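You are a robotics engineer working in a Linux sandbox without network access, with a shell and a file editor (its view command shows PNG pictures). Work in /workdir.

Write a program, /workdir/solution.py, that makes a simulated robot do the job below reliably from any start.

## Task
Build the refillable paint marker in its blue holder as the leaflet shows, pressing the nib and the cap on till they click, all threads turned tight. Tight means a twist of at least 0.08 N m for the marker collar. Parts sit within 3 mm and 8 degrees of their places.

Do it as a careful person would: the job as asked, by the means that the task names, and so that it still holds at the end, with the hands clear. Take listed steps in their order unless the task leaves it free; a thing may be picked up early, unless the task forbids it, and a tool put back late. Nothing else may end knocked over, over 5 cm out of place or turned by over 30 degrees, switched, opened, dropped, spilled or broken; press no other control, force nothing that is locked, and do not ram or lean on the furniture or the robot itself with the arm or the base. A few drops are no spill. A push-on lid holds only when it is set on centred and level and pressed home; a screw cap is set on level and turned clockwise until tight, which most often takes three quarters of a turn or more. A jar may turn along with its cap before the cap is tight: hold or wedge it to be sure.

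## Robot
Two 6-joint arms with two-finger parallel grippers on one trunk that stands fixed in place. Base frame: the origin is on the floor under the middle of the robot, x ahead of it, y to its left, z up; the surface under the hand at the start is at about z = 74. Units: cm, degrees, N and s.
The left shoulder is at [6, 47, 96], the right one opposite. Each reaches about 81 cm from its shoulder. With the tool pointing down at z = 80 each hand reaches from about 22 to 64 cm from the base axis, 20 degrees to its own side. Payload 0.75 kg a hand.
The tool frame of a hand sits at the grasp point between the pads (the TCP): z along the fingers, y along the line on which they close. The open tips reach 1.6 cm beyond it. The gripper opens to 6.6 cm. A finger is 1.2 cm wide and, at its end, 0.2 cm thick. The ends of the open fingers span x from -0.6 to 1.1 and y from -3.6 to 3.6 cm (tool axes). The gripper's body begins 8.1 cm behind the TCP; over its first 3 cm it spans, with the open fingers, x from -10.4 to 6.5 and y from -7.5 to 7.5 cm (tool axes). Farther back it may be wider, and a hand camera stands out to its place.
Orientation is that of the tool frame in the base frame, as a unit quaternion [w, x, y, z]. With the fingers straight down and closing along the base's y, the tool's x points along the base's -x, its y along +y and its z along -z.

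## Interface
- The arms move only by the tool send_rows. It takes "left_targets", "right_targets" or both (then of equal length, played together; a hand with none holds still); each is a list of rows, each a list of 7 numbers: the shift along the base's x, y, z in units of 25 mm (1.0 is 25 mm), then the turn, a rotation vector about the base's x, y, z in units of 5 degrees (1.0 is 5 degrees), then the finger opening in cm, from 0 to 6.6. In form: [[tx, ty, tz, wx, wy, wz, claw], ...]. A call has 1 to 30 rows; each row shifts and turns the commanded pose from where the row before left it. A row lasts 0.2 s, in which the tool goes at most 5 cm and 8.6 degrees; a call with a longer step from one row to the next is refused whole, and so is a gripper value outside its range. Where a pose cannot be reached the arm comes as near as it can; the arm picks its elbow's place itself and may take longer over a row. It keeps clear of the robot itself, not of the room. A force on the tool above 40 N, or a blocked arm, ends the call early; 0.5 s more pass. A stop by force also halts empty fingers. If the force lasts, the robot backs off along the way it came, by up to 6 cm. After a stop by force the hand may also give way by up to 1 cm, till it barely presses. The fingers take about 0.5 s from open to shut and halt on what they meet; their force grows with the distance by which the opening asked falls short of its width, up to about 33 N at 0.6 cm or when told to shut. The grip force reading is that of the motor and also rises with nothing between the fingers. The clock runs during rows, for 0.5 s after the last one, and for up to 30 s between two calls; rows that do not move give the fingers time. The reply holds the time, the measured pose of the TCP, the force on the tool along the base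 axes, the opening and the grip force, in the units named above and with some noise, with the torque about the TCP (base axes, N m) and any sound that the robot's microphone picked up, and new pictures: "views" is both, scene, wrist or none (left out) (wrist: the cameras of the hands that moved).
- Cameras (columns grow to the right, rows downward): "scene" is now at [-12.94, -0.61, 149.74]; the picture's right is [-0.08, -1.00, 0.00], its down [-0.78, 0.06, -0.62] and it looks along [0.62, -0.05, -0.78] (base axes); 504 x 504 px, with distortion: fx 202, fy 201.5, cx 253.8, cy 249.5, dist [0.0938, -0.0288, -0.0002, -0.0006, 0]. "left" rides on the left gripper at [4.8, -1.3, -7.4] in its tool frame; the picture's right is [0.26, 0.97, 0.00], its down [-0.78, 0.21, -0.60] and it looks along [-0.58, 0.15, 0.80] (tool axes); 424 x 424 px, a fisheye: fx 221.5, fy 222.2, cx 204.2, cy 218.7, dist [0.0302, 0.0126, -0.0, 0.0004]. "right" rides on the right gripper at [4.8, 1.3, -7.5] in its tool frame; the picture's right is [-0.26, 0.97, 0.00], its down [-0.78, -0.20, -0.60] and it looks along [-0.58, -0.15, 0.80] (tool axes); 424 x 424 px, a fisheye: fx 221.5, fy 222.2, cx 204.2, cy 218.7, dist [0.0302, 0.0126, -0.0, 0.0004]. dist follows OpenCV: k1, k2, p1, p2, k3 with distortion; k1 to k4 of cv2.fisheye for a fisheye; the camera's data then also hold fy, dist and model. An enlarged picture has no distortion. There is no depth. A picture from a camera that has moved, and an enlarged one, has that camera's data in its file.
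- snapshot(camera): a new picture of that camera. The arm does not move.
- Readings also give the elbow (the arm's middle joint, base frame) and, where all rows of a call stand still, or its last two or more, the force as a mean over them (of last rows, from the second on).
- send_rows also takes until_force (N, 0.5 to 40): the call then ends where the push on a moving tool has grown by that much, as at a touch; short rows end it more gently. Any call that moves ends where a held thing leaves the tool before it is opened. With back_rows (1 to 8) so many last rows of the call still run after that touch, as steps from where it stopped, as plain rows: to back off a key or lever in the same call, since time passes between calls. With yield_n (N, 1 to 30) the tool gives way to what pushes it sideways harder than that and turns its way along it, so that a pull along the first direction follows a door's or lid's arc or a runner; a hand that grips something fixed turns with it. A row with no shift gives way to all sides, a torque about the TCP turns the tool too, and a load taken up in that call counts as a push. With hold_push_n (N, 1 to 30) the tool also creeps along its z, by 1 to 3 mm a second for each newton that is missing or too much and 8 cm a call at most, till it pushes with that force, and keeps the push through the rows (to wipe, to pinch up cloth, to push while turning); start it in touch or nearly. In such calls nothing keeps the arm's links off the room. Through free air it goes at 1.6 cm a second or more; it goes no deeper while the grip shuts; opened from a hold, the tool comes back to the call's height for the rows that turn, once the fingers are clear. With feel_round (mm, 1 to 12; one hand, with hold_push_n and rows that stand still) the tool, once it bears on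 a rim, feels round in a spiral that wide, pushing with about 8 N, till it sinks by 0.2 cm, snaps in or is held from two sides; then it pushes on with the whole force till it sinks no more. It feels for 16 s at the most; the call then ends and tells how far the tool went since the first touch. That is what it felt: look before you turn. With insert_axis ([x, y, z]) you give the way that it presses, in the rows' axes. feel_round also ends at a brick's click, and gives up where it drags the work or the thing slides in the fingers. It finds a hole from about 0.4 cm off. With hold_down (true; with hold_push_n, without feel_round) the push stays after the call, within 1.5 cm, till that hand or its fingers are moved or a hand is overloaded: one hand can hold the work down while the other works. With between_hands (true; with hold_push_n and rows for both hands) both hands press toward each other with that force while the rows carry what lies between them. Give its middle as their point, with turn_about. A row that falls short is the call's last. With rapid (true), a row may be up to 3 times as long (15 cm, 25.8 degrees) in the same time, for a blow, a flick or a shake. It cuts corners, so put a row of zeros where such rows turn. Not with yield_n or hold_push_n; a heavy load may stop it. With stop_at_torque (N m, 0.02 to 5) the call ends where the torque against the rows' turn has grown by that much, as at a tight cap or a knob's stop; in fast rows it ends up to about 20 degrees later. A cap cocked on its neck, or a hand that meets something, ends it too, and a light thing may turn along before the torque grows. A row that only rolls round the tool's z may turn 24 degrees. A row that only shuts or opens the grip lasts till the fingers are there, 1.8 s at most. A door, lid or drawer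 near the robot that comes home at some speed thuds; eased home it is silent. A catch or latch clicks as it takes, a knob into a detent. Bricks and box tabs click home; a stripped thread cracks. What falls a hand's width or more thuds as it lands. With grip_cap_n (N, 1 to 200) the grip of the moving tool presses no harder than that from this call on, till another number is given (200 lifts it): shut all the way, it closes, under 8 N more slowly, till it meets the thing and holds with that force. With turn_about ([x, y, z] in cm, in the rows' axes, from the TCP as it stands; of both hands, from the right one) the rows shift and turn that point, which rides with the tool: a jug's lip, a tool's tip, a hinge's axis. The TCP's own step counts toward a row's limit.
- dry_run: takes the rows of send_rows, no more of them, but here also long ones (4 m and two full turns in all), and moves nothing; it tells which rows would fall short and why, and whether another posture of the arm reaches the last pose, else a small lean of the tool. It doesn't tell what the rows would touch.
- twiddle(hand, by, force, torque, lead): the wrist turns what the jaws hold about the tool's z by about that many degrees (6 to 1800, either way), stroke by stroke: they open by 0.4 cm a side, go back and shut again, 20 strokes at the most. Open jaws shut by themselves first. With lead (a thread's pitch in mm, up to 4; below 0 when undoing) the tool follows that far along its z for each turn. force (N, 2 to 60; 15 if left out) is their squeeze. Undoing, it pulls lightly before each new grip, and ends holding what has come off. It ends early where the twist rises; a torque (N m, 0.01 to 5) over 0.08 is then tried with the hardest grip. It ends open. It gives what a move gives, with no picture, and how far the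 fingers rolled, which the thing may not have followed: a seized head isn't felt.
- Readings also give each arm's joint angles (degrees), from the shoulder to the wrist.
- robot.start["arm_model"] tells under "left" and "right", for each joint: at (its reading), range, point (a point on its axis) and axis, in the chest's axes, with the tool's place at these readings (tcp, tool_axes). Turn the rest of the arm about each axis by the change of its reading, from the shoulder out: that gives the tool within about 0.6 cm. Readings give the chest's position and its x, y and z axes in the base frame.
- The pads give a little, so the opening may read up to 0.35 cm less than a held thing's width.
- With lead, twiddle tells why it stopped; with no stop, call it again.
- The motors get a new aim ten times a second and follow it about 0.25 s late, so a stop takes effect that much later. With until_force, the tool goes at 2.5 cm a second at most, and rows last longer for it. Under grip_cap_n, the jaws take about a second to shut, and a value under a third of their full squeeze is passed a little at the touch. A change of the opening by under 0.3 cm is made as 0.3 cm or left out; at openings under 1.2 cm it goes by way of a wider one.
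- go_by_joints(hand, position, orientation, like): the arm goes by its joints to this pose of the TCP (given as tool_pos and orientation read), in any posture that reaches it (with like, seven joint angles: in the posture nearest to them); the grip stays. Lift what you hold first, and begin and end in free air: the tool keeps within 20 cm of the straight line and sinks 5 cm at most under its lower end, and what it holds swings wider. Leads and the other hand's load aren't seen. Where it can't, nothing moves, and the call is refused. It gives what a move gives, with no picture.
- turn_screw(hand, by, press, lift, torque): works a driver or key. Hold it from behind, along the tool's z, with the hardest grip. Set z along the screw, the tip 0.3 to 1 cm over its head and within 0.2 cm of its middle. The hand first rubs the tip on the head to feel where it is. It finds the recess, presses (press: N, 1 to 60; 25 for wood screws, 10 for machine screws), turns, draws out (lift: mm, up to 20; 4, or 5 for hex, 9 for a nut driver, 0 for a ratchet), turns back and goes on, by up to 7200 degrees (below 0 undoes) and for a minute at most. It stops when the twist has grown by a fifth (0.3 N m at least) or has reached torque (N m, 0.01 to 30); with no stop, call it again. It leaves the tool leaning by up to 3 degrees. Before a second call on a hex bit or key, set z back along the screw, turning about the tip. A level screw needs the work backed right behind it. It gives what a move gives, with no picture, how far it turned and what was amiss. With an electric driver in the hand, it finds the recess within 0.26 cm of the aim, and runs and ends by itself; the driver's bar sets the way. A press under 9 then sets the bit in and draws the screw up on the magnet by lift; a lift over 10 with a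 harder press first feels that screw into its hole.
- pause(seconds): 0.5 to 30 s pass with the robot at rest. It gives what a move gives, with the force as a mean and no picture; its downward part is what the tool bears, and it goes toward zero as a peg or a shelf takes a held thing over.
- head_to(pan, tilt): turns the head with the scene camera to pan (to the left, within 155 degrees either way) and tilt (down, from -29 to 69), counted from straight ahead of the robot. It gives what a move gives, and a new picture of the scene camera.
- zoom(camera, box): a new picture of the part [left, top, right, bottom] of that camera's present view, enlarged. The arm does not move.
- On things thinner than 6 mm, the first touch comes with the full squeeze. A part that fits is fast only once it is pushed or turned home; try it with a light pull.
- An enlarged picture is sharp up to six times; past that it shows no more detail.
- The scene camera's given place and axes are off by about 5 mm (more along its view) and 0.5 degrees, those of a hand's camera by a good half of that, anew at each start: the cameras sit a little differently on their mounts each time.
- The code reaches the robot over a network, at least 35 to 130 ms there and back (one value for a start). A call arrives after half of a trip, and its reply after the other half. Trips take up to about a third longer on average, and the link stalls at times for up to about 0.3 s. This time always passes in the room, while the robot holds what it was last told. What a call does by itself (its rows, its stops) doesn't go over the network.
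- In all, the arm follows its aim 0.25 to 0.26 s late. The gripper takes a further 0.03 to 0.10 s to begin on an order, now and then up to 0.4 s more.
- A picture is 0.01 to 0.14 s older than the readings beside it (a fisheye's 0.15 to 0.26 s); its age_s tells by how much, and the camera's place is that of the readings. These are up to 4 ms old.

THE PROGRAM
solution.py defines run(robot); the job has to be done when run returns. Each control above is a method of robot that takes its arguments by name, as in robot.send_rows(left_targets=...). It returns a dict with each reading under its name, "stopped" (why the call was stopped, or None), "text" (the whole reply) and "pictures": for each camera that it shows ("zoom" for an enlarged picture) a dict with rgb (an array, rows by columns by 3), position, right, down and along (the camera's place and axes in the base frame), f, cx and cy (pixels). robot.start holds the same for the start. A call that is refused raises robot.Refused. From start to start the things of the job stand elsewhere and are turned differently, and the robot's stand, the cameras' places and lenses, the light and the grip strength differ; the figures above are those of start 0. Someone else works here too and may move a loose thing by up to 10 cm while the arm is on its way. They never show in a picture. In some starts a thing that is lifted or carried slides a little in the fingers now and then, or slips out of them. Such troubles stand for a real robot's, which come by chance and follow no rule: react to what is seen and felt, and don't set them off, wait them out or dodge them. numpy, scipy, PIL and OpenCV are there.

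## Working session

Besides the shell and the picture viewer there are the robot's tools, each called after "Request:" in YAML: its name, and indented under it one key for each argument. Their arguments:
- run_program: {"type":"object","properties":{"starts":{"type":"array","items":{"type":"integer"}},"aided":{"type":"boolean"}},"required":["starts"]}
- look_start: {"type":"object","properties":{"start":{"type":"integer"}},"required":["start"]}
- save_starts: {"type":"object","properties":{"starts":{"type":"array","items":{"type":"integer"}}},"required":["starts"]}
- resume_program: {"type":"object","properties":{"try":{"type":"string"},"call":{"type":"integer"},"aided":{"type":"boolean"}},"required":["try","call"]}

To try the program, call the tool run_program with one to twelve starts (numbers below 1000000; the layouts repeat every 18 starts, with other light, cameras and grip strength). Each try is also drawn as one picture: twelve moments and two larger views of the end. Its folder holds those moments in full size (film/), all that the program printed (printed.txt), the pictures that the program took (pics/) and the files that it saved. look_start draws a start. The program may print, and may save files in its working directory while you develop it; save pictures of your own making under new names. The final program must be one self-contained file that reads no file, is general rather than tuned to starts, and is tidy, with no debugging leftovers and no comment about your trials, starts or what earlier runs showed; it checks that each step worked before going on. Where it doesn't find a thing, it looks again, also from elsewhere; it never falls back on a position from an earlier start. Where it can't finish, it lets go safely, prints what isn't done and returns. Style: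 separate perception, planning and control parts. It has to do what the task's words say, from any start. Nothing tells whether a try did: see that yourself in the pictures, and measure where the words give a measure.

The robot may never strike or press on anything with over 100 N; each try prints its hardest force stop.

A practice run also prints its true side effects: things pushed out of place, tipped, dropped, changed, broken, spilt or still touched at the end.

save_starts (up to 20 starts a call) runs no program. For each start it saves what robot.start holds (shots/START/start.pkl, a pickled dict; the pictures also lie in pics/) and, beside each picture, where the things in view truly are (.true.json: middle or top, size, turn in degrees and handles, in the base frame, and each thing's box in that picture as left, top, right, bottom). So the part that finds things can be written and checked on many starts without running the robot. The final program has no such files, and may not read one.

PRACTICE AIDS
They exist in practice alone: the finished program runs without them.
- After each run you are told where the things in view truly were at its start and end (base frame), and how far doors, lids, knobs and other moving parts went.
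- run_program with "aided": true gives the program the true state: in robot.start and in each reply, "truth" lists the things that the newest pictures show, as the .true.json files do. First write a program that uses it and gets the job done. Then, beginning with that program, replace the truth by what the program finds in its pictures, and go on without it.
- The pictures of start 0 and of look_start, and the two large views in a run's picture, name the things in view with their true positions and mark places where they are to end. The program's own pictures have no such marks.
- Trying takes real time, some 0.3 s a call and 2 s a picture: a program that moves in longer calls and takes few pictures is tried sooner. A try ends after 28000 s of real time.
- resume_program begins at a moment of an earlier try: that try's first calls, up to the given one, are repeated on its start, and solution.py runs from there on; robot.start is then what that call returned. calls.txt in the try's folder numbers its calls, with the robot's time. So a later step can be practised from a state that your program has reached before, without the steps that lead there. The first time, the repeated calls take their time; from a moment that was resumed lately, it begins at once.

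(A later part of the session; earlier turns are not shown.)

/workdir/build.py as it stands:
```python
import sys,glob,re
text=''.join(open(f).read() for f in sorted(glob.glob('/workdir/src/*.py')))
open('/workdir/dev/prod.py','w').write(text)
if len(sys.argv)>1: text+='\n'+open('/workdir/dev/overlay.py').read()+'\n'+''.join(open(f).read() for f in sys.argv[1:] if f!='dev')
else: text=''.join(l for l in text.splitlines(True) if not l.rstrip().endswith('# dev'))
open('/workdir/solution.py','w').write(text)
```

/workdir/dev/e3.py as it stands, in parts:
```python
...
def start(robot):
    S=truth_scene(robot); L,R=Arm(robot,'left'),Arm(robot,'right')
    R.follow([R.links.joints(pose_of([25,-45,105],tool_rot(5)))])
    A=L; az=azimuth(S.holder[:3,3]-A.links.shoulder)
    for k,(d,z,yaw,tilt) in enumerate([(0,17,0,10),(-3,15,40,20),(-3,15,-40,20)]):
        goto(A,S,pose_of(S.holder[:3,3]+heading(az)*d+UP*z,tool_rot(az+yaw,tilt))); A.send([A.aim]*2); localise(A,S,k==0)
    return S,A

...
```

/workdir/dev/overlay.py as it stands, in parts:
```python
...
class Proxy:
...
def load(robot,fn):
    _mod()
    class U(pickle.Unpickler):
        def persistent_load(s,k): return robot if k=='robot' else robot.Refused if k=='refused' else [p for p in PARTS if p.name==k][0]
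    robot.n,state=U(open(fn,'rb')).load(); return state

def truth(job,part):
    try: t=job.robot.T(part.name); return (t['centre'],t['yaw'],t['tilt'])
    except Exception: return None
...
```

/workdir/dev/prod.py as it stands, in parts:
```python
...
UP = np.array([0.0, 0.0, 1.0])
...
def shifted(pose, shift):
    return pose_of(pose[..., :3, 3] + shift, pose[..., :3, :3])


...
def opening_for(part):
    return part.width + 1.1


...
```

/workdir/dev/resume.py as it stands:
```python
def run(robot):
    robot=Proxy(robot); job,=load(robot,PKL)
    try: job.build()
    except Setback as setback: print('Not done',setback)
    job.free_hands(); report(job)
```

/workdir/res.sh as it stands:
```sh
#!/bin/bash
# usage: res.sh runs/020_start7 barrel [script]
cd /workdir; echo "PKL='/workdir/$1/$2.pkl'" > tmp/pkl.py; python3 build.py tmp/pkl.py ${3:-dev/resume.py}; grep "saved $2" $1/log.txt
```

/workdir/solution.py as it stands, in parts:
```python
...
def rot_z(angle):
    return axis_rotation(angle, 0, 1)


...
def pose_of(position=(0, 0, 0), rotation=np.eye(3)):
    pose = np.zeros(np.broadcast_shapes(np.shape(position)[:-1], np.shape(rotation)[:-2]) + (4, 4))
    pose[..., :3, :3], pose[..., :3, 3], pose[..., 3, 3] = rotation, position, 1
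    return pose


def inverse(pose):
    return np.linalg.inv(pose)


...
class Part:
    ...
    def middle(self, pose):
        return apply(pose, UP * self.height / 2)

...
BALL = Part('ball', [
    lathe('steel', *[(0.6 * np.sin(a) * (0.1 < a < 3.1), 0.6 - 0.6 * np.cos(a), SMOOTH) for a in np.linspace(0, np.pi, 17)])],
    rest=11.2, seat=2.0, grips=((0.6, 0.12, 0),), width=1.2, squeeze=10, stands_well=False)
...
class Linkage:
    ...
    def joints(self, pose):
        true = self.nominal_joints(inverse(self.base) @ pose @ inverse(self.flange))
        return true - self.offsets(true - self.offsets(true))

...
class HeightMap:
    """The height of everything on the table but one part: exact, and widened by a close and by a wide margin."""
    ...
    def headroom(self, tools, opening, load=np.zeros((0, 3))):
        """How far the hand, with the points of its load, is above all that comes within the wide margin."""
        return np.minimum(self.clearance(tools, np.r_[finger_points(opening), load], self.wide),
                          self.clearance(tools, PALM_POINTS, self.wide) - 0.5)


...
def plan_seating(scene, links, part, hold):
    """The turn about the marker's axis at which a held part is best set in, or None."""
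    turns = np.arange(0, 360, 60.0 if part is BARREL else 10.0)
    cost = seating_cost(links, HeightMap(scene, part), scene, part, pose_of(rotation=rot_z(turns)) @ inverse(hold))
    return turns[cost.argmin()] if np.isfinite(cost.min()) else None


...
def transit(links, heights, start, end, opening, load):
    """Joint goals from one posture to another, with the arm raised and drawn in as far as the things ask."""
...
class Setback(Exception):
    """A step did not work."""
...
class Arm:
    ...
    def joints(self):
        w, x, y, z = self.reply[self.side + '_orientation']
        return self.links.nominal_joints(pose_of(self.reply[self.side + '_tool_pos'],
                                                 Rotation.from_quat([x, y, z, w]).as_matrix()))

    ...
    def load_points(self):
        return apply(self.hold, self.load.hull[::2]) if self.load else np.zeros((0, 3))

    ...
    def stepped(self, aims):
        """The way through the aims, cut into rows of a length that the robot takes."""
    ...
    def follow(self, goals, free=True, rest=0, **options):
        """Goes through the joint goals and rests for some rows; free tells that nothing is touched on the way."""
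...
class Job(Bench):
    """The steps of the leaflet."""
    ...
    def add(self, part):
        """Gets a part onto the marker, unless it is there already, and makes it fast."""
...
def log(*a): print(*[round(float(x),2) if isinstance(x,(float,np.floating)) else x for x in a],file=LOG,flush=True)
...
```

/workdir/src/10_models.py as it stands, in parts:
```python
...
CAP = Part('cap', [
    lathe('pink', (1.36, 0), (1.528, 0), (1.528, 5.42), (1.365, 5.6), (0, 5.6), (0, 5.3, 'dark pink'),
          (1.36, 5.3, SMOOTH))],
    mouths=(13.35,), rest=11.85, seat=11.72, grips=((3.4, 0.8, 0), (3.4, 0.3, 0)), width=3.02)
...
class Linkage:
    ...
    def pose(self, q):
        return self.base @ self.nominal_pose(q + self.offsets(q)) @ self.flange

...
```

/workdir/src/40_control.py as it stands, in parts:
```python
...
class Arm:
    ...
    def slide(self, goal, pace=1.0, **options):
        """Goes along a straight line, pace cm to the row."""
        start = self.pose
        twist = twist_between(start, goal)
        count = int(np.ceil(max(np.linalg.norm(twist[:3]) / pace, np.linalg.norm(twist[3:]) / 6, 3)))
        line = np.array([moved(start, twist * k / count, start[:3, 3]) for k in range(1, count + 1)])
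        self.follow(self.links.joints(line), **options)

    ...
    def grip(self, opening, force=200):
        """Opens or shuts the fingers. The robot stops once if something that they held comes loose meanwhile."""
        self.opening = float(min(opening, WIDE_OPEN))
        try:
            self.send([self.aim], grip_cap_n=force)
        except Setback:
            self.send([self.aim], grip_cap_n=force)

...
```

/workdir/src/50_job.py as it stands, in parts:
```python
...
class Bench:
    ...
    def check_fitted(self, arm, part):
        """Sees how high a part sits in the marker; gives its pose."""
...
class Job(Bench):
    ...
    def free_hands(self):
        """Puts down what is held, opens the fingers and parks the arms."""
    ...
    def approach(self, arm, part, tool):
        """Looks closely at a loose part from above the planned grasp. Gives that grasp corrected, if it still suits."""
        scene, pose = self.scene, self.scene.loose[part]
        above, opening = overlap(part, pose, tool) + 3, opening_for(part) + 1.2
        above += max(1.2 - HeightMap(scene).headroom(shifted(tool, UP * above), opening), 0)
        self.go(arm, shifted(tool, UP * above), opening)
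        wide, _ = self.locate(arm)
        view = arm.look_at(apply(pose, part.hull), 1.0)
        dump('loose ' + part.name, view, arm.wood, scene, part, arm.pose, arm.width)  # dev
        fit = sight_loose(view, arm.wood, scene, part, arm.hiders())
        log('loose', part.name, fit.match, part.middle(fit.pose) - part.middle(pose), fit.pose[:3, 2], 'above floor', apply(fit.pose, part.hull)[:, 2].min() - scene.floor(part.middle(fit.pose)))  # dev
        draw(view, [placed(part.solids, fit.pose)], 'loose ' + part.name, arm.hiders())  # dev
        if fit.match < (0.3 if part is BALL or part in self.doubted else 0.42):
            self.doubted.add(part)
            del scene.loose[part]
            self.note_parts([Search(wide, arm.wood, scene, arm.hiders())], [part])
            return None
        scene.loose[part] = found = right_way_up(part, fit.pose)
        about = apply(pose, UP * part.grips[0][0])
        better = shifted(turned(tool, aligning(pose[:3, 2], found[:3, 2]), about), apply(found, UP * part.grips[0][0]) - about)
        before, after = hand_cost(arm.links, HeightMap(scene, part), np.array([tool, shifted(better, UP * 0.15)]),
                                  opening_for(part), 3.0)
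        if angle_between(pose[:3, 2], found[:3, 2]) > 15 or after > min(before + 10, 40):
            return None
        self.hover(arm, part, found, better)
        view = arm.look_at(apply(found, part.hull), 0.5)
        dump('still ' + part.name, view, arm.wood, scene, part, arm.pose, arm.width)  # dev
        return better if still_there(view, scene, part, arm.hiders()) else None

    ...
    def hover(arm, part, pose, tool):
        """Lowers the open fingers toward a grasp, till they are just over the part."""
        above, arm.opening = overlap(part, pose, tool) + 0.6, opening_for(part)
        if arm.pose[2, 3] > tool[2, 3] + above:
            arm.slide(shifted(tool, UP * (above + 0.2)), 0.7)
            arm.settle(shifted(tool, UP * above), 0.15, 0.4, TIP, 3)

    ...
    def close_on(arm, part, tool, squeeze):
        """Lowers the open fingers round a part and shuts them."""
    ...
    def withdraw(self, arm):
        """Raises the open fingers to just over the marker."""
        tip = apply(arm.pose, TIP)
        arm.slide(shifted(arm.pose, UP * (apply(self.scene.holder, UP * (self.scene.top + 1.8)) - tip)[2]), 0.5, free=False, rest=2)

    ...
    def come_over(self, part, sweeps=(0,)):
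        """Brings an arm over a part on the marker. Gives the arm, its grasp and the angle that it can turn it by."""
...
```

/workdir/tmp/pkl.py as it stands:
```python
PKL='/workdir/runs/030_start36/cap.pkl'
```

```bash
cd /workdir && cut -c1-170 runs/031_start36/log.txt; ls runs/031_start36/*.jpg; grep -h "^fitted cap" runs/0{28,30}_start*/log.txt | tr -d '[]' | awk '{printf "%s ",$6}'; for d in runs/0{28,30}_start*; do echo -n "$d "; sed -n '/DONE nib/,$p' $d/log.txt | grep -E "^fitted cap|heard" | tr -d '[]' | awk '{printf "%s ", ($1=="#"?"SNAP":$6)}'; echo; done
```

```text
loc right 0.73 [-0.05 -0.03 -0.02  0.06 -0.17  0.13] [0.04 0.03 0.07 0.14 0.13 0.14]
CLASP cap right 10.0 0.0
marker 0.63 [-0.01  0.01  0.03  0.1  -0.05  0.21] [0.02 0.02 0.04 0.08 0.1  1.05]
fitted cap 0.83 [-0.03 -0.04 11.92] 0.06 truth None
  at grasp [ 0.01  0.04  0.   -0.04  0.05 -0.17]
  width 2.85 32.7
  press 2.0 [ 0.03  0.03 -0.01] [-1.2, -0.4, 8.3] 2.85 None
  press 4.5 [ 0.02  0.01 -0.  ] [-1.7, -1.3, 8.4] 2.85 None
  press 7.0 [-0.    0.01 -0.  ] [4.9, 4.9, 15.3] 2.85 None
  press 9.5 [-0.04 -0.03 -0.01] [2.8, 2.3, 14.9] 2.85 None
  press 12.0 [-0.06 -0.03 -0.01] [-2.1, -1.8, 16.3] 2.85 None
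  press 14.5 [-0.06 -0.07 -0.04] [2.2, 1.9, 21.0] 2.85 None
  press 17.0 [-0.09 -0.11 -0.06] [0.2, -0.2, 21.3] 2.85 None
  press 19.5 [-0.12 -0.14 -0.06] [-3.8, -4.8, 24.0] 2.85 None
  press 22.0 [-0.11 -0.13 -0.06] [-4.6, -4.4, 25.6] 2.85 None
  press 24.5 [-0.1  -0.12 -0.09] [-5.8, -5.4, 27.6] 2.85 None
  press 27.0 [-0.09 -0.1  -0.35] [-5.4, -5.9, 27.8] 2.85 None
  press 29.5 [-0.08 -0.13 -0.76] [-2.8, -2.6, 30.2] 2.88 None
marker 0.59 [-0.08 -0.02 -0.01  0.14 -0.35  0.3 ] [0.02 0.02 0.05 0.09 0.1  1.17]
fitted cap 0.81 [-0.02 -0.04 11.94] 0.15 truth None
END ['barrel', 'ball', 'valve', 'foam ring', 'collar', 'nib', 'cap'] 350 821
runs/031_start36/d001_fitted_cap.jpg
runs/031_start36/d002_fitted_cap.jpg
11.91 11.91 11.8 11.97 11.93 11.78 11.91 11.9 11.78 11.93 11.93 11.81 11.9 11.88 11.76 11.94 11.94 11.8 11.91 11.92 11.79 11.89 11.93 11.78 11.93 11.9 11.79 11.91 11.92 11.92 11.99 11.83 11.9 11.88 11.79 11.8 11.91 11.77 11.99 11.96 11.82 11.95 11.92 11.81 11.97 11.9 11.79 11.89 11.94 11.78 11.93 11.89 11.78 11.99 11.92 11.77 11.91 11.94 11.8 12. 11.89 11.8 runs/028_start23 11.91 11.91 SNAP 11.8 
runs/028_start24 
runs/028_start26 11.97 11.93 SNAP 11.78 
runs/028_start28 11.91 11.9 SNAP 11.78 
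runs/028_start30 11.93 11.93 SNAP 11.81 
runs/028_start31 11.9 11.88 SNAP 11.76 
runs/028_start32 11.94 11.94 SNAP 11.8 
runs/028_start33 11.91 11.92 SNAP 11.79 
runs/028_start34 11.89 11.93 SNAP 11.78 
runs/028_start35 11.93 11.9 SNAP 11.79 
runs/030_start36 SNAP 11.91 11.92 
runs/030_start37 11.92 11.99 SNAP 11.83 
runs/030_start38 11.9 11.88 SNAP 11.79 
runs/030_start39 11.8 11.91 SNAP 11.77 
runs/030_start40 11.99 11.96 SNAP 11.82 
runs/030_start41 11.95 11.92 SNAP 11.81 
runs/030_start42 11.97 11.9 SNAP 11.79 
runs/030_start43 11.89 11.94 SNAP 11.78 
runs/030_start44 11.93 11.89 SNAP 11.78 
runs/030_start45 11.99 11.92 SNAP 11.77 
runs/030_start47 11.91 11.94 SNAP 11.8 
runs/030_start60 12. 11.89 SNAP 11.8 
```

```bash
cd /workdir && cat > dev/e9.py <<'E'
def run(robot):
    robot=Proxy(robot); job,=load(robot,PKL); job.doubted=set(); part=CAP
    arm,grasp,_=job.come_over(part); _,pose=job.check_fitted(arm,part)
    tool=shifted(grasp,pose[:3,3]); job.hover(arm,part,pose,tool); job.close_on(arm,part,tool,200)
    def T():
        r=robot.snapshot(camera='scene'); print([(n[-6:],t['centre'][2]) for n,t in robot.truth.items() if 'barrel' in n or 'cap' in n or 'collar' in n],arm.reply['right_wrist_force'],arm.reply.get('heard'))
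    T()
    for up in (.4,.8,1.2): arm.slide(shifted(tool,UP*up),.2,free=False); T()
    arm.slide(tool,.2,free=False); T()
    arm.grip(opening_for(part)); job.withdraw(arm); job.check_fitted(arm,part); job.free_hands()
E
./res.sh runs/030_start36 cap dev/e9.py
```

```text
saved cap 326
```

Request:
resume_program:
  try: "030_start36"
  call: 326
  aided: true

```text
start 36: the program ran to its end; ended at 515 s after 20 calls; force stops 0; side effects: none; picture: runs/032_start36/film.png
truly, at the start (base frame, cm): marker barrel middle [32.3, 14.5, 80.1], turned 68.0 degrees; mixing ball middle [32.5, 6.5, 76.8], turned 90.0 degrees; marker valve middle [51.7, 10.0, 77.2], turned 74.0 degrees; foam ring middle [50.9, -19.3, 75.6], turned -134.0 degrees; marker collar middle [30.1, -11.8, 77.4], turned -166.0 degrees; felt nib middle [36.9, -5.5, 76.8], turned 159.0 degrees; broad marker cap middle [44.2, -26.5, 78.0], turned 100.0 degrees; marker parts board middle [39.5, -7.5, 75.8], turned -90.0 degrees; marker holder middle [44.5, -7.5, 77.1], turned -90.0 degrees; marker leaflet middle [67.2, -11.3, 87.3], turned -91.0 degrees
truly, at the end (base frame, cm): marker barrel middle [44.5, -7.4, 81.7], turned 90.0 degrees; marker collar middle [44.5, -7.4, 87.6], turned 164.0 degrees; broad marker cap middle [44.5, -7.5, 89.8], turned 123.0 degrees; small green gouache pot middle [40.0, 65.2, 76.0], turned -81.0 degrees; small lemon gouache pot middle [46.6, 65.2, 76.0], turned -90.0 degrees; small gold gouache pot middle [40.0, 71.8, 76.0], turned -90.0 degrees
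[('barrel', 81.7), ('collar', 87.6), ('er cap', 89.8)] [1.3, 1.5, 5.9] None
[('barrel', 81.8), ('collar', 87.6), ('er cap', 89.9)] [5.1, 6.0, -0.8] None
[('barrel', 82.0), ('collar', 87.8), ('er cap', 90.1)] [-0.4, -0.8, -3.9] None
[('barrel', 82.3), ('collar', 88.2), ('er cap', 90.4)] [-0.4, 0.2, -3.9] None
[('barrel', 81.8), ('collar', 87.6), ('er cap', 89.9)] [0.7, 1.6, 4.8] None
```

```bash
cd /workdir; cat > dev/drop.py <<'E'
_insert=Job.insert
def insert(self,arm,part):
    if not hasattr(self,'rng'):
        self.rng=np.random.default_rng(int(abs(self.robot.start['left_tool_pos'][0])*1000+abs(self.robot.start['pictures']['scene']['f'])*1000)); self.dropped=set()
    if part not in self.dropped and self.rng.random()<(0.5 if part is BALL else 0.8):
        self.dropped.add(part); scene=self.scene
        turn=plan_seating(scene,arm.links,part,arm.hold)
        tool=scene.holder@pose_of(UP*(scene.top+1.6),rot_z(turn))@inverse(arm.hold)
        heights,load=HeightMap(scene),arm.load_points()
        rise=1.5-heights.headroom(arm.pose,arm.width,load)
        arm.slide(shifted(arm.pose,UP*max(rise,.5)),0.7,free=False)
        way=np.array(arm.stepped(list(transit(arm.links,heights,arm.joints,arm.links.joints(tool),arm.width,load))))
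        k=int(self.rng.random()**1.5*len(way)*.9)
        if k: arm.follow(way[:k])
        log('DROP',part.name,part.middle(arm.pose@arm.hold))
        arm.grip(part.width+.6); arm.grip(0,part.squeeze)
        raise Setback('dropped on purpose')
    self.dropped.add(part)
    return _insert(self,arm,part)
Job.insert=insert
E
python3 build.py dev/drop.py; python3 -c "import ast;ast.parse(open('solution.py').read())"
```

```text
(no output)
```

Request:
run_program:
  starts: [0,5,7,10,12,13,16,17]
  aided: true

```text
start 0: the program ran to its end; ended at 973 s after 592 calls; force stops 0; side effects: none; picture: runs/033_start0/film.png
truly, at the start (base frame, cm): marker barrel middle [32.3, 14.5, 80.1], turned 68.0 degrees; mixing ball middle [32.5, 6.5, 76.8], turned 90.0 degrees; marker valve middle [51.7, 10.0, 77.2], turned 74.0 degrees; foam ring middle [50.9, -19.3, 75.6], turned -134.0 degrees; marker collar middle [30.1, -11.8, 77.4], turned -166.0 degrees; felt nib middle [36.9, -5.5, 76.8], turned 159.0 degrees; broad marker cap middle [44.2, -26.5, 78.0], turned 100.0 degrees; marker holder middle [44.5, -7.5, 77.1], turned -90.0 degrees; marker parts board middle [39.5, -7.5, 75.8], turned -90.0 degrees; marker leaflet middle [67.2, -11.3, 87.3], turned -91.0 degrees
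truly, at the end (base frame, cm): marker barrel middle [44.5, -7.5, 81.7], turned -32.0 degrees; marker collar middle [44.5, -7.5, 87.6], turned 41.0 degrees; broad marker cap middle [44.5, -7.5, 89.7], turned 124.0 degrees; small green gouache pot middle [40.0, 65.2, 76.0], turned -81.0 degrees; small lemon gouache pot middle [46.6, 65.2, 76.0], turned -90.0 degrees; small gold gouache pot middle [40.0, 71.8, 76.0], turned -90.0 degrees
done 7 calls 592 real 1286 setbacks 12 rims 0

start 5: the program ran to its end; ended at 382 s after 252 calls; force stops 0; side effects: bm ball on the floor; picture: runs/033_start5/film.png
truly, at the start (base frame, cm): marker barrel middle [32.1, 19.9, 80.1], turned -126.0 degrees; mixing ball middle [32.5, 31.5, 76.8], turned 90.0 degrees; marker valve middle [45.0, 5.6, 77.2], turned 86.0 degrees; foam ring middle [38.7, 5.4, 75.6], turned 78.0 degrees; marker collar middle [35.9, 13.4, 77.4], turned 147.0 degrees; felt nib middle [35.8, 0.3, 76.8], turned 100.0 degrees; broad marker cap middle [50.0, 7.3, 78.0], turned 128.0 degrees; marker holder middle [44.5, 17.5, 77.1], turned -90.0 degrees; marker parts board middle [39.5, 17.5, 75.8], turned -90.0 degrees; marker leaflet middle [67.2, 21.5, 87.3], turned -81.0 degrees
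truly, at the end (base frame, cm): marker barrel middle [44.5, 17.5, 81.7], turned -30.0 degrees; marker valve middle [45.0, 5.6, 77.2], turned 86.0 degrees; foam ring middle [38.7, 5.4, 75.6], turned 78.0 degrees; marker collar middle [35.9, 13.4, 77.4], turned 147.0 degrees; felt nib middle [35.8, 0.3, 76.8], turned 100.0 degrees; broad marker cap middle [50.0, 7.3, 78.0], turned 128.0 degrees; marker parts board middle [39.5, 17.5, 75.8], turned -90.0 degrees
Not done: ball, valve, foam ring, collar, nib, cap (the ball is not in the barrel).
done 1 calls 252 real 688 setbacks 7 rims 0

start 7: the program ran to its end; ended at 770 s after 488 calls; force stops 0; side effects: none; picture: runs/033_start7/film.png
truly, at the start (base frame, cm): marker barrel middle [32.6, -5.2, 80.1], turned -84.0 degrees; mixing ball middle [27.5, 21.5, 76.8], turned 90.0 degrees; marker valve middle [30.6, 14.4, 77.2], turned 96.0 degrees; foam ring middle [46.6, 17.5, 75.6], turned -2.0 degrees; marker collar middle [27.2, -2.4, 77.4], turned -33.0 degrees; felt nib middle [35.4, 15.1, 76.8], turned 17.0 degrees; broad marker cap middle [44.0, -4.4, 78.0], turned 9.0 degrees; marker holder middle [39.5, 7.5, 77.1], turned -90.0 degrees; marker parts board middle [34.5, 7.5, 75.8], turned -90.0 degrees; marker leaflet middle [67.8, 12.0, 87.3], turned -75.0 degrees
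truly, at the end (base frame, cm): marker barrel middle [39.5, 7.6, 81.7], turned -90.0 degrees; marker collar middle [39.5, 7.6, 87.6], turned 37.0 degrees; broad marker cap middle [39.5, 7.6, 89.7], turned 145.0 degrees
done 7 calls 488 real 1065 setbacks 6 rims 0

start 10: the program ran to its end; ended at 187 s after 108 calls; force stops 0; side effects: none; picture: runs/033_start10/film.png
truly, at the start (base frame, cm): marker barrel middle [35.9, -1.2, 80.1], turned 1.0 degrees; mixing ball middle [32.5, 21.5, 76.8], turned 90.0 degrees; marker valve middle [52.4, 8.7, 77.2], turned 151.0 degrees; foam ring middle [29.8, -3.0, 75.6], turned 101.0 degrees; marker collar middle [50.5, 24.3, 77.4], turned 120.0 degrees; felt nib middle [32.5, 2.2, 76.8], turned 59.0 degrees; broad marker cap middle [35.3, 12.7, 78.0], turned -53.0 degrees; marker parts board middle [39.5, 7.5, 75.8], turned -90.0 degrees; marker holder middle [44.5, 7.5, 77.1], turned -90.0 degrees; marker leaflet middle [72.7, 7.7, 87.3], turned -103.0 degrees
truly, at the end (base frame, cm): marker barrel middle [44.5, 7.5, 81.7], turned 30.0 degrees; mixing ball middle [42.4, 10.6, 77.4], turned 58.0 degrees; marker valve middle [52.4, 8.7, 77.2], turned 151.0 degrees; foam ring middle [29.8, -3.0, 75.6], turned 101.0 degrees; marker collar middle [50.5, 24.3, 77.4], turned 120.0 degrees; felt nib middle [32.5, 2.2, 76.8], turned 59.0 degrees; broad marker cap middle [35.3, 12.7, 78.0], turned -53.0 degrees
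Not done: ball, valve, foam ring, collar, nib, cap (the ball is out of reach).
done 1 calls 108 real 429 setbacks 6 rims 0

start 12: the program ran to its end; ended at 187 s after 133 calls; force stops 0; side effects: none; picture: runs/033_start12/film.png
truly, at the start (base frame, cm): marker barrel middle [35.8, 27.6, 80.1], turned -163.0 degrees; mixing ball middle [37.5, 21.5, 76.8], turned 90.0 degrees; marker valve middle [58.4, 24.3, 76.0], turned 124.0 degrees; foam ring middle [55.7, -13.1, 75.6], turned 173.0 degrees; marker collar middle [43.8, -1.8, 77.4], turned 18.0 degrees; felt nib middle [56.9, 19.0, 76.8], turned -162.0 degrees; broad marker cap middle [35.1, -16.5, 76.8], turned -77.0 degrees; marker parts board middle [44.5, 7.5, 75.8], turned -90.0 degrees; marker holder middle [49.5, 7.5, 77.1], turned -90.0 degrees
truly, at the end (base frame, cm): marker barrel middle [49.5, 7.5, 81.7], turned -150.0 degrees; marker valve middle [62.9, 3.1, 75.0], turned 154.0 degrees; foam ring middle [55.7, -13.1, 75.6], turned 173.0 degrees; marker collar middle [43.8, -1.8, 77.4], turned 18.0 degrees; felt nib middle [56.9, 19.0, 76.8], turned -162.0 degrees; broad marker cap middle [35.1, -16.5, 76.8], turned -77.0 degrees
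Not done: valve, foam ring, collar, nib, cap (the valve is out of reach).
done 2 calls 133 real 403 setbacks 8 rims 0

start 13: the program ran to its end; ended at 739 s after 474 calls; force stops 0; side effects: none; picture: runs/033_start13/film.png
truly, at the start (base frame, cm): marker barrel middle [29.6, 22.8, 80.1], turned -110.0 degrees; mixing ball middle [27.5, 16.5, 76.8], turned 90.0 degrees; marker valve middle [27.7, 11.7, 77.2], turned -103.0 degrees; foam ring middle [35.9, -7.3, 75.6], turned 100.0 degrees; marker collar middle [43.8, -14.2, 77.4], turned 50.0 degrees; felt nib middle [35.1, 13.2, 76.8], turned -91.0 degrees; broad marker cap middle [44.8, -23.4, 75.5], turned -3.0 degrees; marker holder middle [39.5, 2.5, 77.1], turned -90.0 degrees; marker parts board middle [34.5, 2.5, 75.8], turned -90.0 degrees; marker leaflet middle [64.1, 14.0, 87.3], turned -101.0 degrees
truly, at the end (base frame, cm): marker barrel middle [39.5, 2.5, 81.7], turned -93.0 degrees; marker collar middle [39.5, 2.5, 87.6], turned -18.0 degrees; felt nib middle [39.5, 2.5, 90.2], turned -106.0 degrees; broad marker cap middle [39.5, 2.5, 89.7], turned -125.0 degrees; small green gouache pot middle [35.0, 75.2, 76.0], turned -81.0 degrees; small lemon gouache pot middle [41.6, 75.2, 76.0], turned -90.0 degrees
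done 7 calls 474 real 1096 setbacks 6 rims 1

start 16: the program ran to its end; ended at 917 s after 589 calls; force stops 0; side effects: none; picture: runs/033_start16/film.png
truly, at the start (base frame, cm): marker barrel middle [31.8, 2.0, 80.1], turned -95.0 degrees; mixing ball middle [32.5, 21.5, 76.8], turned 90.0 degrees; marker valve middle [29.2, 25.2, 77.2], turned 143.0 degrees; foam ring middle [46.0, -2.6, 75.6], turned -44.0 degrees; marker collar middle [36.6, 20.4, 77.4], turned -51.0 degrees; felt nib middle [52.1, 5.2, 76.8], turned -112.0 degrees; broad marker cap middle [47.2, -17.8, 75.5], turned -180.0 degrees; marker holder middle [44.5, 7.5, 77.1], turned -90.0 degrees; marker parts board middle [39.5, 7.5, 75.8], turned -90.0 degrees
truly, at the end (base frame, cm): marker barrel middle [44.5, 7.5, 81.7], turned -92.0 degrees; marker collar middle [44.5, 7.5, 87.6], turned -54.0 degrees; broad marker cap middle [44.5, 7.5, 89.7], turned 6.0 degrees
done 7 calls 589 real 1293 setbacks 7 rims 3

start 17: the program ran to its end; ended at 264 s after 180 calls; force stops 0; side effects: none; picture: runs/033_start17/film.png
truly, at the start (base frame, cm): marker barrel middle [51.9, 23.5, 80.1], turned -156.0 degrees; mixing ball middle [32.5, 16.5, 76.8], turned 90.0 degrees; marker valve middle [40.1, 26.1, 76.0], turned -82.0 degrees; foam ring middle [46.6, -12.2, 75.6], turned 95.0 degrees; marker collar middle [36.3, -2.6, 77.4], turned -178.0 degrees; felt nib middle [47.7, -6.7, 76.8], turned 82.0 degrees; broad marker cap middle [30.6, -13.9, 78.0], turned 14.0 degrees; marker parts board middle [39.5, 2.5, 75.8], turned -90.0 degrees; marker holder middle [44.5, 2.5, 77.1], turned -90.0 degrees
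truly, at the end (base frame, cm): marker barrel middle [44.5, 2.5, 81.7], turned -30.0 degrees; marker valve middle [40.1, 26.1, 76.0], turned -82.0 degrees; foam ring middle [46.6, -12.2, 75.6], turned 95.0 degrees; marker collar middle [36.3, -2.6, 77.4], turned -178.0 degrees; felt nib middle [47.7, -6.7, 76.8], turned 82.0 degrees; broad marker cap middle [30.6, -13.9, 78.0], turned 14.0 degrees
Not done: ball, valve, foam ring, collar, nib, cap (the ball is not in sight).
done 1 calls 180 real 502 setbacks 7 rims 0
```

```bash
cd /workdir; for s in 0 16 7 13; do echo "== $s"; grep -E "^DROP|SETBACK|^LEG|^loose|^DONE" runs/033_start$s/log.txt | grep -v "on purpose" | sed -E 's/array//g; s/  +/ /g; s/above floor/af/' | cut -c1-110 | awk '/^DROP/{d=1} /^DONE/{d=0} d' ; done | head -150
```

```text
== 0
DROP barrel [43.22 1.31 87.25]
LEG barrel left 6.16 lean 60.0 None
loose barrel 0.62 [-0.04 0.05 0.01] [ 0.63 0.78 -0.04] af -0.1
LEG barrel left 6.0 lean 70.0 (([38.7 , 3.33, 74.51]), ([0., 0., 1.]))
loose barrel 0.66 [ 0.01 0.01 -0.01] [ 0.63 0.78 -0.04] af -0.12
SETBACK barrel the left arm stopped: stopped in row 8 (left hand): the held thing left the tool; the commanded
LEG barrel left 9.36 lean 100.0 (([28.23, 3.62, 75.92]), ([ 0.5 , -0.87, 0. ]))
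loose barrel 0.71 [ 0. 0.06 -0.02] [ 0.47 0.88 -0.02] af -0.05
LEG barrel right 4.34 lean 50.0 None
loose barrel 0.68 [-0.01 -0.2 -0.02] [ 0.5 -0.87 -0.04] af -0.11
DROP valve [52.64 10.28 80.47]
LEG valve left 8.54 lean 110.0 (([30.97, 0.33, 75.52]), ([0.87, 0.5 , 0. ]))
loose valve 0.87 [-0.09 -0.02 0. ] [ 0.99 -0. 0.15] af 0.02
LEG valve left 7.51 lean 110.0 (([30.97, 0.33, 75.52]), ([0.87, 0.5 , 0. ]))
loose valve 0.84 [-0.08 0.76 0. ] [0.98 0.15 0.16] af 0.01
LEG valve left 3.16 lean 50.0 None
loose valve 0.96 [ 0.02 -0.46 -0.01] [0.86 0.5 0.14] af 0.02
DROP foam ring [ 50.87 -18.5 76.38]
LEG foam ring right 0.64 lean 10.2 None
loose foam ring 0.93 [-0.06 0.02 0.01] [-0.01 0. 1. ] af 0.01
DROP collar [32.28 -9.06 83.92]
LEG collar right 4.48 lean 60.0 None
loose collar 0.9 [-0.01 -0.09 -0.06] [ 0.15 0.98 -0.12] af 0.03
LEG collar left 5.89 lean 60.0 None
loose collar 0.93 [0.1 0.03 0.01] [ 0.15 0.98 -0.12] af 0.04
DROP nib [ 32.76 -39.7 79.93]
LEG nib right 4.43 lean 60.0 None
loose nib 1.0 [0.02 0.01 0.05] [0.98 0.2 0. ] af 0.04
DROP cap [ 47.07 -21.07 86.49]
LEG cap right 7.22 lean 80.0 (([ 29.3 , -22.24, 76.01]), ([ 0.5 , -0.87, 0. ]))
loose cap 0.95 [-0.09 0.04 0.09] [0.58 0.82 0.01] af 0.06
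LEG cap right 2.45 lean 50.0 None
loose cap 0.8 [0.01 0.01 0.02] [ 0.49 -0.87 -0. ] af 0.01
== 16
DROP barrel [32.04 1.7 83.67]
LEG barrel left 0.6 lean 20.03 None
loose barrel 0.71 [-0.04 0.02 0.03] [-0. 0. 1.] af 0.02
DROP ball [33.67 20.23 88.63]
LEG ball left 0.77 lean 10.0 None
loose ball 0.91 [-0.03 -0. -0. ] [-0. 0. 1.] af 0.0
DROP valve [32.46 22.3 83.26]
LEG valve left 3.98 lean 50.0 None
loose valve 0.93 [ 0.04 0.07 -0.01] [0.38 0.91 0.14] af 0.02
DROP foam ring [46.91 2.11 87.84]
LEG foam ring right 6.74 lean 60.0 None
loose foam ring 0.95 [-0.06 -0.06 -0.01] [-0.76 -0.65 -0. ] af -0.01
LEG foam ring right 7.19 lean 110.0 (([ 30.21, -10.6 , 76.2 ]), ([1., 0., 0.]))
loose foam ring 0.91 [-0.01 0.04 -0.01] [0.75 0.66 0.01] af -0.02
LEG foam ring right 3.02 lean 50.0 None
loose foam ring 0.84 [-0.02 0.02 0.04] [ 1. 0.02 -0. ] af -0.01
LEG foam ring right 7.54 lean 100.0 (([ 30.67, -11.06, 76.2 ]), ([0., 1., 0.]))
loose foam ring 0.91 [ 0.02 -0.01 -0.01] [-1. -0.02 0.01] af -0.02
LEG foam ring right 2.94 lean 50.0 None
loose foam ring 0.87 [-0.11 -0.13 0.07] [ 0.01 1. -0. ] af 0.02
LEG foam ring right 3.03 lean 50.0 None
loose foam ring 0.79 [0.12 0.09 0.03] [-0.01 -1. 0. ] af 0.06
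SETBACK foam ring the right arm stopped: stopped in row 8 (right hand): the held thing left the tool; the comm
LEG foam ring left 0.51 lean 20.01 None
loose foam ring 0.92 [0. 0.02 0. ] [-0. 0. 1.] af -0.0
DROP collar [36.52 20.44 78.87]
LEG collar left 0.59 lean 9.76 None
loose collar 0.79 [ 0.05 0.04 -0.02] [-0. 0. 1.] af 0.04
DROP nib [50.94 7.07 89.27]
LEG nib left 0.62 lean 29.66 None
loose nib 0.92 [-0.08 0.15 0.05] [-0. 0.01 1. ] af 0.04
== 7
DROP barrel [38.4 0.46 86.12]
LEG barrel left 0.62 lean 19.62 None
loose barrel 0.68 [0.09 0.05 0.06] [-0. 0. 1.] af 0.05
DROP valve [37.91 8.57 92.89]
LEG valve left 8.91 lean 100.0 (([43.4 , 23.65, 76.29]), ([0.5 , 0.87, 0. ]))
loose valve 0.92 [ 0.09 -0.04 -0. ] [-0.98 0.13 0.14] af 0.03
LEG valve left 2.57 lean 50.0 None
loose valve 0.98 [-0.12 -0.15 -0.06] [0.5 0.86 0.14] af 0.02
DROP foam ring [41.33 7.74 94.87]
LEG foam ring left 0.61 lean 19.91 None
loose foam ring 0.92 [-0.1 -0.04 -0.01] [-0. 0. 1.] af -0.02
DROP collar [28.11 -2.4 78.24]
LEG collar left 0.5 lean 19.78 None
loose collar 0.77 [ 0.2 0.02 -0.04] [-0. 0. 1.] af 0.03
DROP nib [36.19 15.32 81.27]
LEG nib left 0.66 lean 9.5 None
loose nib 0.93 [ 0.12 -0.05 0.02] [ 0.01 -0. 1. ] af 0.02
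DROP cap [45.61 -3.22 93.98]
LEG cap right 3.2 lean 40.0 None
loose cap 0.84 [-0.04 -0.01 0.07] [ 0.37 -0.93 0.01] af 0.03
== 13
DROP barrel [34.76 11.21 89.75]
LEG barrel left 0.65 lean 10.05 None
loose barrel 0.71 [-0.08 0.01 0.04] [-0. 0. 1.] af 0.03
DROP ball [26.72 16.51 78.43]
LEG ball left 0.97 lean 10.0 None
loose ball 0.76 [-0.11 -0.16 -0. ] [0. 0. 1.] af 0.0
DROP valve [27.65 10.89 80.87]
LEG valve left 0.65 lean 9.65 None
loose valve 0.94 [-0.05 -0. 0.02] [-0. 0. 1.] af 0.02
DROP collar [44.22 -8.07 88.62]
LEG collar right 8.94 lean 120.0 (([ 41.17, -10.5 , 76.89]), ([ 0.87, -0.5 , 0. ]))
loose collar 0.39 [ 0.04 -0.14 -0.08] [-0.27 0.96 -0.05] af -0.04
LEG collar right 7.59 lean 130.0 (([ 41.17, -10.5 , 76.89]), ([ 0.87, -0.5 , 0. ]))
loose collar 0.29 [-0.16 0.03 -0.2 ] [-0.18 0.98 -0.02] af -0.19
SETBACK collar the collar is not in sight
LEG collar right 8.91 lean 120.0 (([ 41.17, -10.5 , 76.89]), ([ 0.87, -0.5 , 0. ]))
loose collar 0.44 [ 0.05 -0.13 -0.02] [-0.26 0.96 -0.08] af 0.03
LEG collar right 2.48 lean 50.0 None
loose collar 0.85 [ 0.43 0.06 -0.12] [ 0.85 -0.53 -0.06] af 0.01
DROP cap [42.34 -3.78 93.91]
LEG cap right 2.8 lean 40.0 None
loose cap 0.84 [-0.05 -0.04 0.07] [ 0.64 -0.76 0.01] af 0.06
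```

```bash
cd /workdir && for s in 5 17; do echo "== $s"; sed -n '/DROP ball/,$p' runs/033_start$s/log.txt | grep -vE "^loc|found (cap|foam|valve|collar|nib)|^holder"  | sed -E 's/array//g; s/  +/ /g' | cut -c1-130 | uniq -c | head -36; done; grep -E "^DROP|found valve|found ball" runs/033_start1[02]/log.txt | cut -c1-150 | head -20
```

```text
== 5
      1 DROP ball [43.19 19.17 90.6 ]
      1  # 89 send_rows None | {'heard': 'thud'}
      1 SETBACK ball dropped on purpose
      1  # 91 send_rows None | {'heard': 'thud, thud, thud'}
      9  found ball 0.18 None
      1 ball truth ([54.7, 69.8, 0.6], 31.0, 70)
      1 bore 0.03
      1 ball truth ([54.7, 69.8, 0.6], 31.0, 70)
      1 bore 0.06
      1 ball truth ([54.7, 69.8, 0.6], 31.0, 70)
      1 bore 0.02
      1 SETBACK ball the ball is not in the barrel
      9  found ball 0.18 None
      1 ball truth ([54.7, 69.8, 0.6], 31.0, 70)
      1 bore 0.04
      1 ball truth ([54.7, 69.8, 0.6], 31.0, 70)
      1 bore 0.05
      1 ball truth ([54.7, 69.8, 0.6], 31.0, 70)
      1 bore 0.02
      1 SETBACK ball the ball is not in the barrel
      1  found ball 0.18 None
      1  found ball 0.27 (([51.37, 20.63, 75.22]), ([0., 0., 1.]))
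      1 LEG ball left 0.46 lean 20.0 None
      1  ways [(0.36, 0.09)]
      1  gap -0.69 [ 0.02 0.09 0.12 1. 1. 10. ]
      1 loose ball 0.09 [ 0.27 -0.61 -0.69] [-0. -0. 1.] above floor -0.69
      1  found ball 0.18 None
      1 SETBACK ball the ball is not in sight
      9  found ball 0.18 None
      1 ball truth ([54.7, 69.8, 0.6], 31.0, 70)
      1 bore 0.03
      1 ball truth ([54.7, 69.8, 0.6], 31.0, 70)
      1 bore 0.06
      1 ball truth ([54.7, 69.8, 0.6], 31.0, 70)
      1 bore 0.02
      1 SETBACK ball the ball is not in the barrel
== 17
      1 DROP ball [44.1 2.29 92.52]
      1  # 107 send_rows None | {'heard': 'thud'}
      1 SETBACK ball dropped on purpose
      2  found ball 0.18 None
      1  found ball 0.26 (([51.5 , 15.35, 74.95]), ([0., 0., 1.]))
      1 LEG ball left 0.01 lean 20.0 None
      1  ways [(0.27, 0.07)]
      1  gap 0.57 [ 0.06 0.02 0.09 1. 1. 10. ]
      1 loose ball 0.07 [ 0.8 0.4 -0. ] [ 0. -0. 1.] above floor 1.2
      1  found ball 0.18 None
      1 SETBACK ball the ball is not in sight
      2  found ball 0.18 None
      1  found ball 0.32 (([51.64, 9.9 , 74.95]), ([0., 0., 1.]))
      1 LEG ball left 0.01 lean 20.0 None
      1  ways [(0.28, 0.09)]
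      1  gap 0.02 [ 0.07 0.04 0.12 1. 1. 10. ]
      1 loose ball 0.09 [-0.72 -0.02 -0. ] [-0. 0. 1.] above floor 0.0
      1  found ball 0.18 None
      1 SETBACK ball the ball is not in sight
      1  found ball 0.18 None
      1  found ball 0.25 (([39.27, 5.68, 74.95]), ([0., 0., 1.]))
      1 LEG ball left 11.58 lean 50.0 None
      1  ways [(0.28, 0.1)]
      1  gap -1.56 [ 0.08 0.03 0.05 1. 1. 10. ]
      1 loose ball 0.1 [1.09 0.38 0.04] [-0. 0. 1.] above floor -1.56
      1  found ball 0.18 (([47.43, 18.83, 74.95]), ([0., 0., 1.]))
      1 LEG ball left 0.2 lean 20.0 None
      1  ways [(0.22, 0.03)]
      1  gap -1.05 [ 0.14 0.02 0.2 1. 1. 10. ]
      1 loose ball 0.03 [ 1.34 -0.29 -1.05] [0. 0. 1.] above floor -1.05
      1  found ball 0.18 None
      1 SETBACK ball the ball is not in sight
      2  found ball 0.18 None
      1  found ball 0.25 (([51.31, 5.8 , 74.95]), ([0., 0., 1.]))
      1 LEG ball left 0.38 lean 30.0 None
      1  ways [(0.32, 0.09)]
runs/033_start10/log.txt:  found valve 0.55 (array([54.36,  9.17, 75.56]), array([-0.,  0.,  1.]))
runs/033_start10/log.txt:  found ball 0.47 (array([33.25, 21.9 , 76.36]), array([0., 0., 1.]))
runs/033_start10/log.txt:  found valve 0.18 None
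runs/033_start10/log.txt:  found ball 0.5 (array([33.25, 21.9 , 76.36]), array([0., 0., 1.]))
runs/033_start10/log.txt:DROP ball [43.13 10.98 90.02]
runs/033_start10/log.txt:  found valve 0.18 None
runs/033_start10/log.txt:  found ball 0.18 None
runs/033_start10/log.txt:  found ball 0.46 (array([43.09, 11.1 , 76.96]), array([0., 0., 1.]))
runs/033_start10/log.txt:  found valve 0.18 None
runs/033_start10/log.txt:  found ball 0.18 None
runs/033_start10/log.txt:  found ball 0.45 (array([43.06, 11.  , 76.96]), array([0., 0., 1.]))
runs/033_start10/log.txt:  found valve 0.18 None
runs/033_start10/log.txt:  found ball 0.18 None
runs/033_start10/log.txt:  found ball 0.46 (array([43.04, 11.04, 76.96]), array([0., 0., 1.]))
runs/033_start10/log.txt:  found valve 0.18 None
runs/033_start10/log.txt:  found ball 0.18 None
runs/033_start10/log.txt:  found ball 0.43 (array([43.15, 11.1 , 76.96]), array([0., 0., 1.]))
runs/033_start10/log.txt:  found valve 0.18 None
runs/033_start10/log.txt:  found ball 0.18 None
runs/033_start10/log.txt:  found ball 0.41 (array([43.17, 10.98, 76.96]), array([0., 0., 1.]))
```

```bash
cd /workdir && grep -B14 -A3 "held thing left" runs/033_start0/log.txt | cut -c1-170 | head -40; grep SETBACK runs/033_start0/log.txt | cut -c1-120; echo; grep -B12 -A2 "SETBACK.*held thing left" runs/033_start16/log.txt | cut -c1-170; grep -E "^DROP|found valve" runs/033_start12/log.txt | cut -c1-150 | head -8
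```

```text
loc left 0.77 [-0.11  0.05  0.06 -0.14 -0.72  0.5 ] [0.06 0.06 0.04 0.13 0.22 0.16]
loc left 0.82 [ 0.01 -0.02  0.08  0.44  0.06  0.12] [0.07 0.06 0.06 0.19 0.2  0.15]
loc left 0.88 [ 0.1   0.01 -0.06  0.08  0.1  -0.23] [0.03 0.05 0.04 0.22 0.13 0.09]
  ways [(1.7, 0.62), (1.44, 0.55), (1.31, 0.52), (1.09, 0.41), (1.14, 0.42), (1.08, 0.4)]
  gap -0.19 [0.01 0.01 0.03 0.54 0.51 0.17]
loose barrel 0.62 [-0.04  0.05  0.01] [ 0.63  0.78 -0.04] above floor -0.1
LEG barrel left 6.0 lean 70.0 (array([38.7 ,  3.33, 74.51]), array([0., 0., 1.]))
loc left 0.88 [ 0.06 -0.07  0.01  0.07  0.07  0.01] [0.03 0.06 0.04 0.26 0.14 0.08]
  ways [(1.68, 0.66), (1.5, 0.59), (1.22, 0.5), (1.11, 0.41), (1.14, 0.43), (1.05, 0.39)]
  gap -0.24 [0.01 0.01 0.03 0.55 0.51 0.17]
loose barrel 0.66 [ 0.01  0.01 -0.01] [ 0.63  0.78 -0.04] above floor -0.12
  still barrel 0.65 [-0.01 -0.01 -0.08]
  at grasp [ 0.07 -0.   -0.05 -0.   -0.12  0.39]
  width 2.52 33.3
  # 54 send_rows stopped in row 8 (left hand): the held thing left the tool; the commanded pose is now the measured one |  {'stopped in row 8 (left hand)': 'the held thin
SETBACK barrel the left arm stopped: stopped in row 8 (left hand): the held thing left the tool; the commanded pose is now the measured one
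holder 0.86 [ 0.07 -0.03 -0.    0.   -0.    0.11]
  found cap 0.7 (array([ 44.49, -25.76,  77.3 ]), array([-0.01,  0.  ,  1.  ]))
  found barrel 0.29 (array([47.66,  8.29, 75.92]), array([ 0.47,  0.88, -0.01]))
SETBACK barrel dropped on purpose
SETBACK barrel the left arm stopped: stopped in row 8 (left hand): the held thing left the tool; the commanded pose is n
SETBACK valve dropped on purpose
SETBACK foam ring dropped on purpose
SETBACK collar dropped on purpose
SETBACK nib there is no room for the nib
SETBACK freeing Traceback (most recent call last):
SETBACK freeing Traceback (most recent call last):
SETBACK freeing Traceback (most recent call last):
SETBACK nib the nib is out of reach
SETBACK nib dropped on purpose
SETBACK cap dropped on purpose

  ways [(2.08, 0.87)]
  gap 0.04 [0.   0.   0.03 0.19 4.   0.19]
loose foam ring 0.87 [-0.11 -0.13  0.07] [ 0.01  1.   -0.  ] above floor 0.02
LEG foam ring right 3.03 lean 50.0 None
loc right 0.86 [ 0.   -0.    0.04 -0.66  0.61  0.27] [0.06 0.03 0.05 0.22 0.42 0.1 ]
  ways [(2.01, 0.79)]
  gap 0.11 [0.   0.   0.03 0.19 4.   0.17]
loose foam ring 0.79 [0.12 0.09 0.03] [-0.01 -1.    0.  ] above floor 0.06
  still foam ring 0.86 [ 0.03 -0.01  0.05]
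  at grasp [ 0.05 -0.03 -0.03  0.   -0.06  0.08]
  width 1.23 5.6
  # 271 send_rows stopped in row 8 (right hand): the held thing left the tool; the commanded pose is now the measured one |  {'stopped in row 8 (right hand)': 'the held t
SETBACK foam ring the right arm stopped: stopped in row 8 (right hand): the held thing left the tool; the commanded pose is now the measured one
holder 0.83 [ 0.05 -0.   -0.   -0.   -0.    0.46]
  found cap 0.43 (array([ 47.48, -17.93,  75.75]), array([-0.  , -1.  ,  0.02]))
  found valve 0.38 (array([56.7 , 25.43, 76.62]), array([ 0., -0.,  1.]))
DROP barrel [43.82 19.86 85.65]
  found valve 0.42 (array([56.7 , 25.43, 76.62]), array([-0., -0.,  1.]))
  found valve 0.41 (array([56.71, 25.44, 76.62]), array([-0., -0.,  1.]))
DROP ball [43.23 15.82 86.34]
  found valve 0.43 (array([56.71, 25.44, 76.62]), array([ 0., -0.,  1.]))
  found valve 0.41 (array([56.7 , 25.43, 76.61]), array([-0., -0.,  1.]))
DROP valve [51.59 12.   88.15]
```

```bash
cd /workdir && sed -n '/DONE collar/,/DROP nib/p' runs/033_start0/log.txt | cut -c1-170 | grep -vE "^loc|ways|gap|^holder|File|^    "; ls runs/033_start0/*nib*.jpg; ls runs/033_start13/*loose_collar.jpg; ls runs/033_start17/*.jpg | head -14
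```

```text
DONE collar 415
saved collar 415
  found cap 0.67 (array([ 44.49, -25.76,  77.28]), array([-0.,  0.,  1.]))
  found nib 0.38 (array([34.89, -3.53, 74.98]), array([-0.94, -0.33,  0.  ]))
LEG nib right 9.66 lean 90.0 (array([ 29.27, -25.49,  74.98]), array([0.87, 0.5 , 0.  ]))
loose nib 0.92 [-0.15 -0.03  0.06] [-0.94 -0.33 -0.01] above floor 0.05
  still nib 0.93 [0.02 0.02 0.02]
  at grasp [-0.07 -0.03 -0.04 -0.01  0.26 -0.18]
  width 0.72 33.1
held nib 0.91 0.72 [ 0.01 -0.    0.01  1.44 -0.58 -0.08] [0.01 0.   0.02 2.27 1.26 0.14]
SETBACK nib there is no room for the nib
SETBACK freeing Traceback (most recent call last):
<run_path>.Setback: there is no room for the nib

During handling of the above exception, another exception occurred:

Traceback (most recent call last):
<run_path>.Setback: there is no room for the nib

SETBACK freeing Traceback (most recent call last):
<run_path>.Setback: there is no room for the nib

During handling of the above exception, another exception occurred:

Traceback (most recent call last):
<run_path>.Setback: there is no room for the nib

SETBACK freeing Traceback (most recent call last):
<run_path>.Setback: there is no room for the nib

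During handling of the above exception, another exception occurred:

Traceback (most recent call last):
<run_path>.Setback: there is no room for the nib

  found cap 0.69 (array([ 44.49, -25.76,  77.28]), array([-0.,  0.,  1.]))
  found nib 0.18 None
  found nib 0.18 None
  # 443 send_rows None |  {'heard': 'thud'}
  found nib 0.18 None
  found nib 0.23 (array([19.47, 12.92, 73.78]), array([ 0.06, -1.  ,  0.  ]))
SETBACK nib the nib is out of reach
  found cap 0.65 (array([ 44.49, -25.77,  77.28]), array([-0.,  0.,  1.]))
  found nib 0.26 (array([ 23.7 , -44.98,  73.78]), array([ 1.,  0., -0.]))
LEG nib right 4.43 lean 60.0 None
loose nib 0.99 [0.02 0.01 0.04] [1.   0.01 0.01] above floor 0.03
  still nib 0.99 [-0.01 -0.    0.01]
  at grasp [-0.14  0.01 -0.02 -0.12  0.38 -0.1 ]
  width 0.69 33.5
DROP nib [ 32.76 -39.7   79.93]
runs/033_start0/d056_loose_nib.jpg
runs/033_start0/d057_setdown_nib.jpg
runs/033_start0/d061_loose_nib.jpg
runs/033_start0/d064_loose_nib.jpg
runs/033_start0/d065_hover_nib.jpg
runs/033_start0/d066_down_nib.jpg
runs/033_start0/d067_fitted_nib.jpg
runs/033_start0/d068_fitted_nib.jpg
runs/033_start0/d069_fitted_nib.jpg
runs/033_start13/d028_loose_collar.jpg
runs/033_start13/d030_loose_collar.jpg
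runs/033_start13/d031_loose_collar.jpg
runs/033_start13/d033_loose_collar.jpg
runs/033_start13/d035_loose_collar.jpg
runs/033_start17/d001_survey.jpg
runs/033_start17/d002_loose_barrel.jpg
runs/033_start17/d003_survey.jpg
runs/033_start17/d004_loc.jpg
runs/033_start17/d005_loose_barrel.jpg
runs/033_start17/d006_setdown_barrel.jpg
runs/033_start17/d007_loose_barrel.jpg
runs/033_start17/d008_hover_barrel.jpg
runs/033_start17/d009_down_barrel.jpg
runs/033_start17/d010_fitted_barrel.jpg
runs/033_start17/d011_survey.jpg
runs/033_start17/d012_loose_ball.jpg
runs/033_start17/d013_survey.jpg
runs/033_start17/d014_loose_ball.jpg
```

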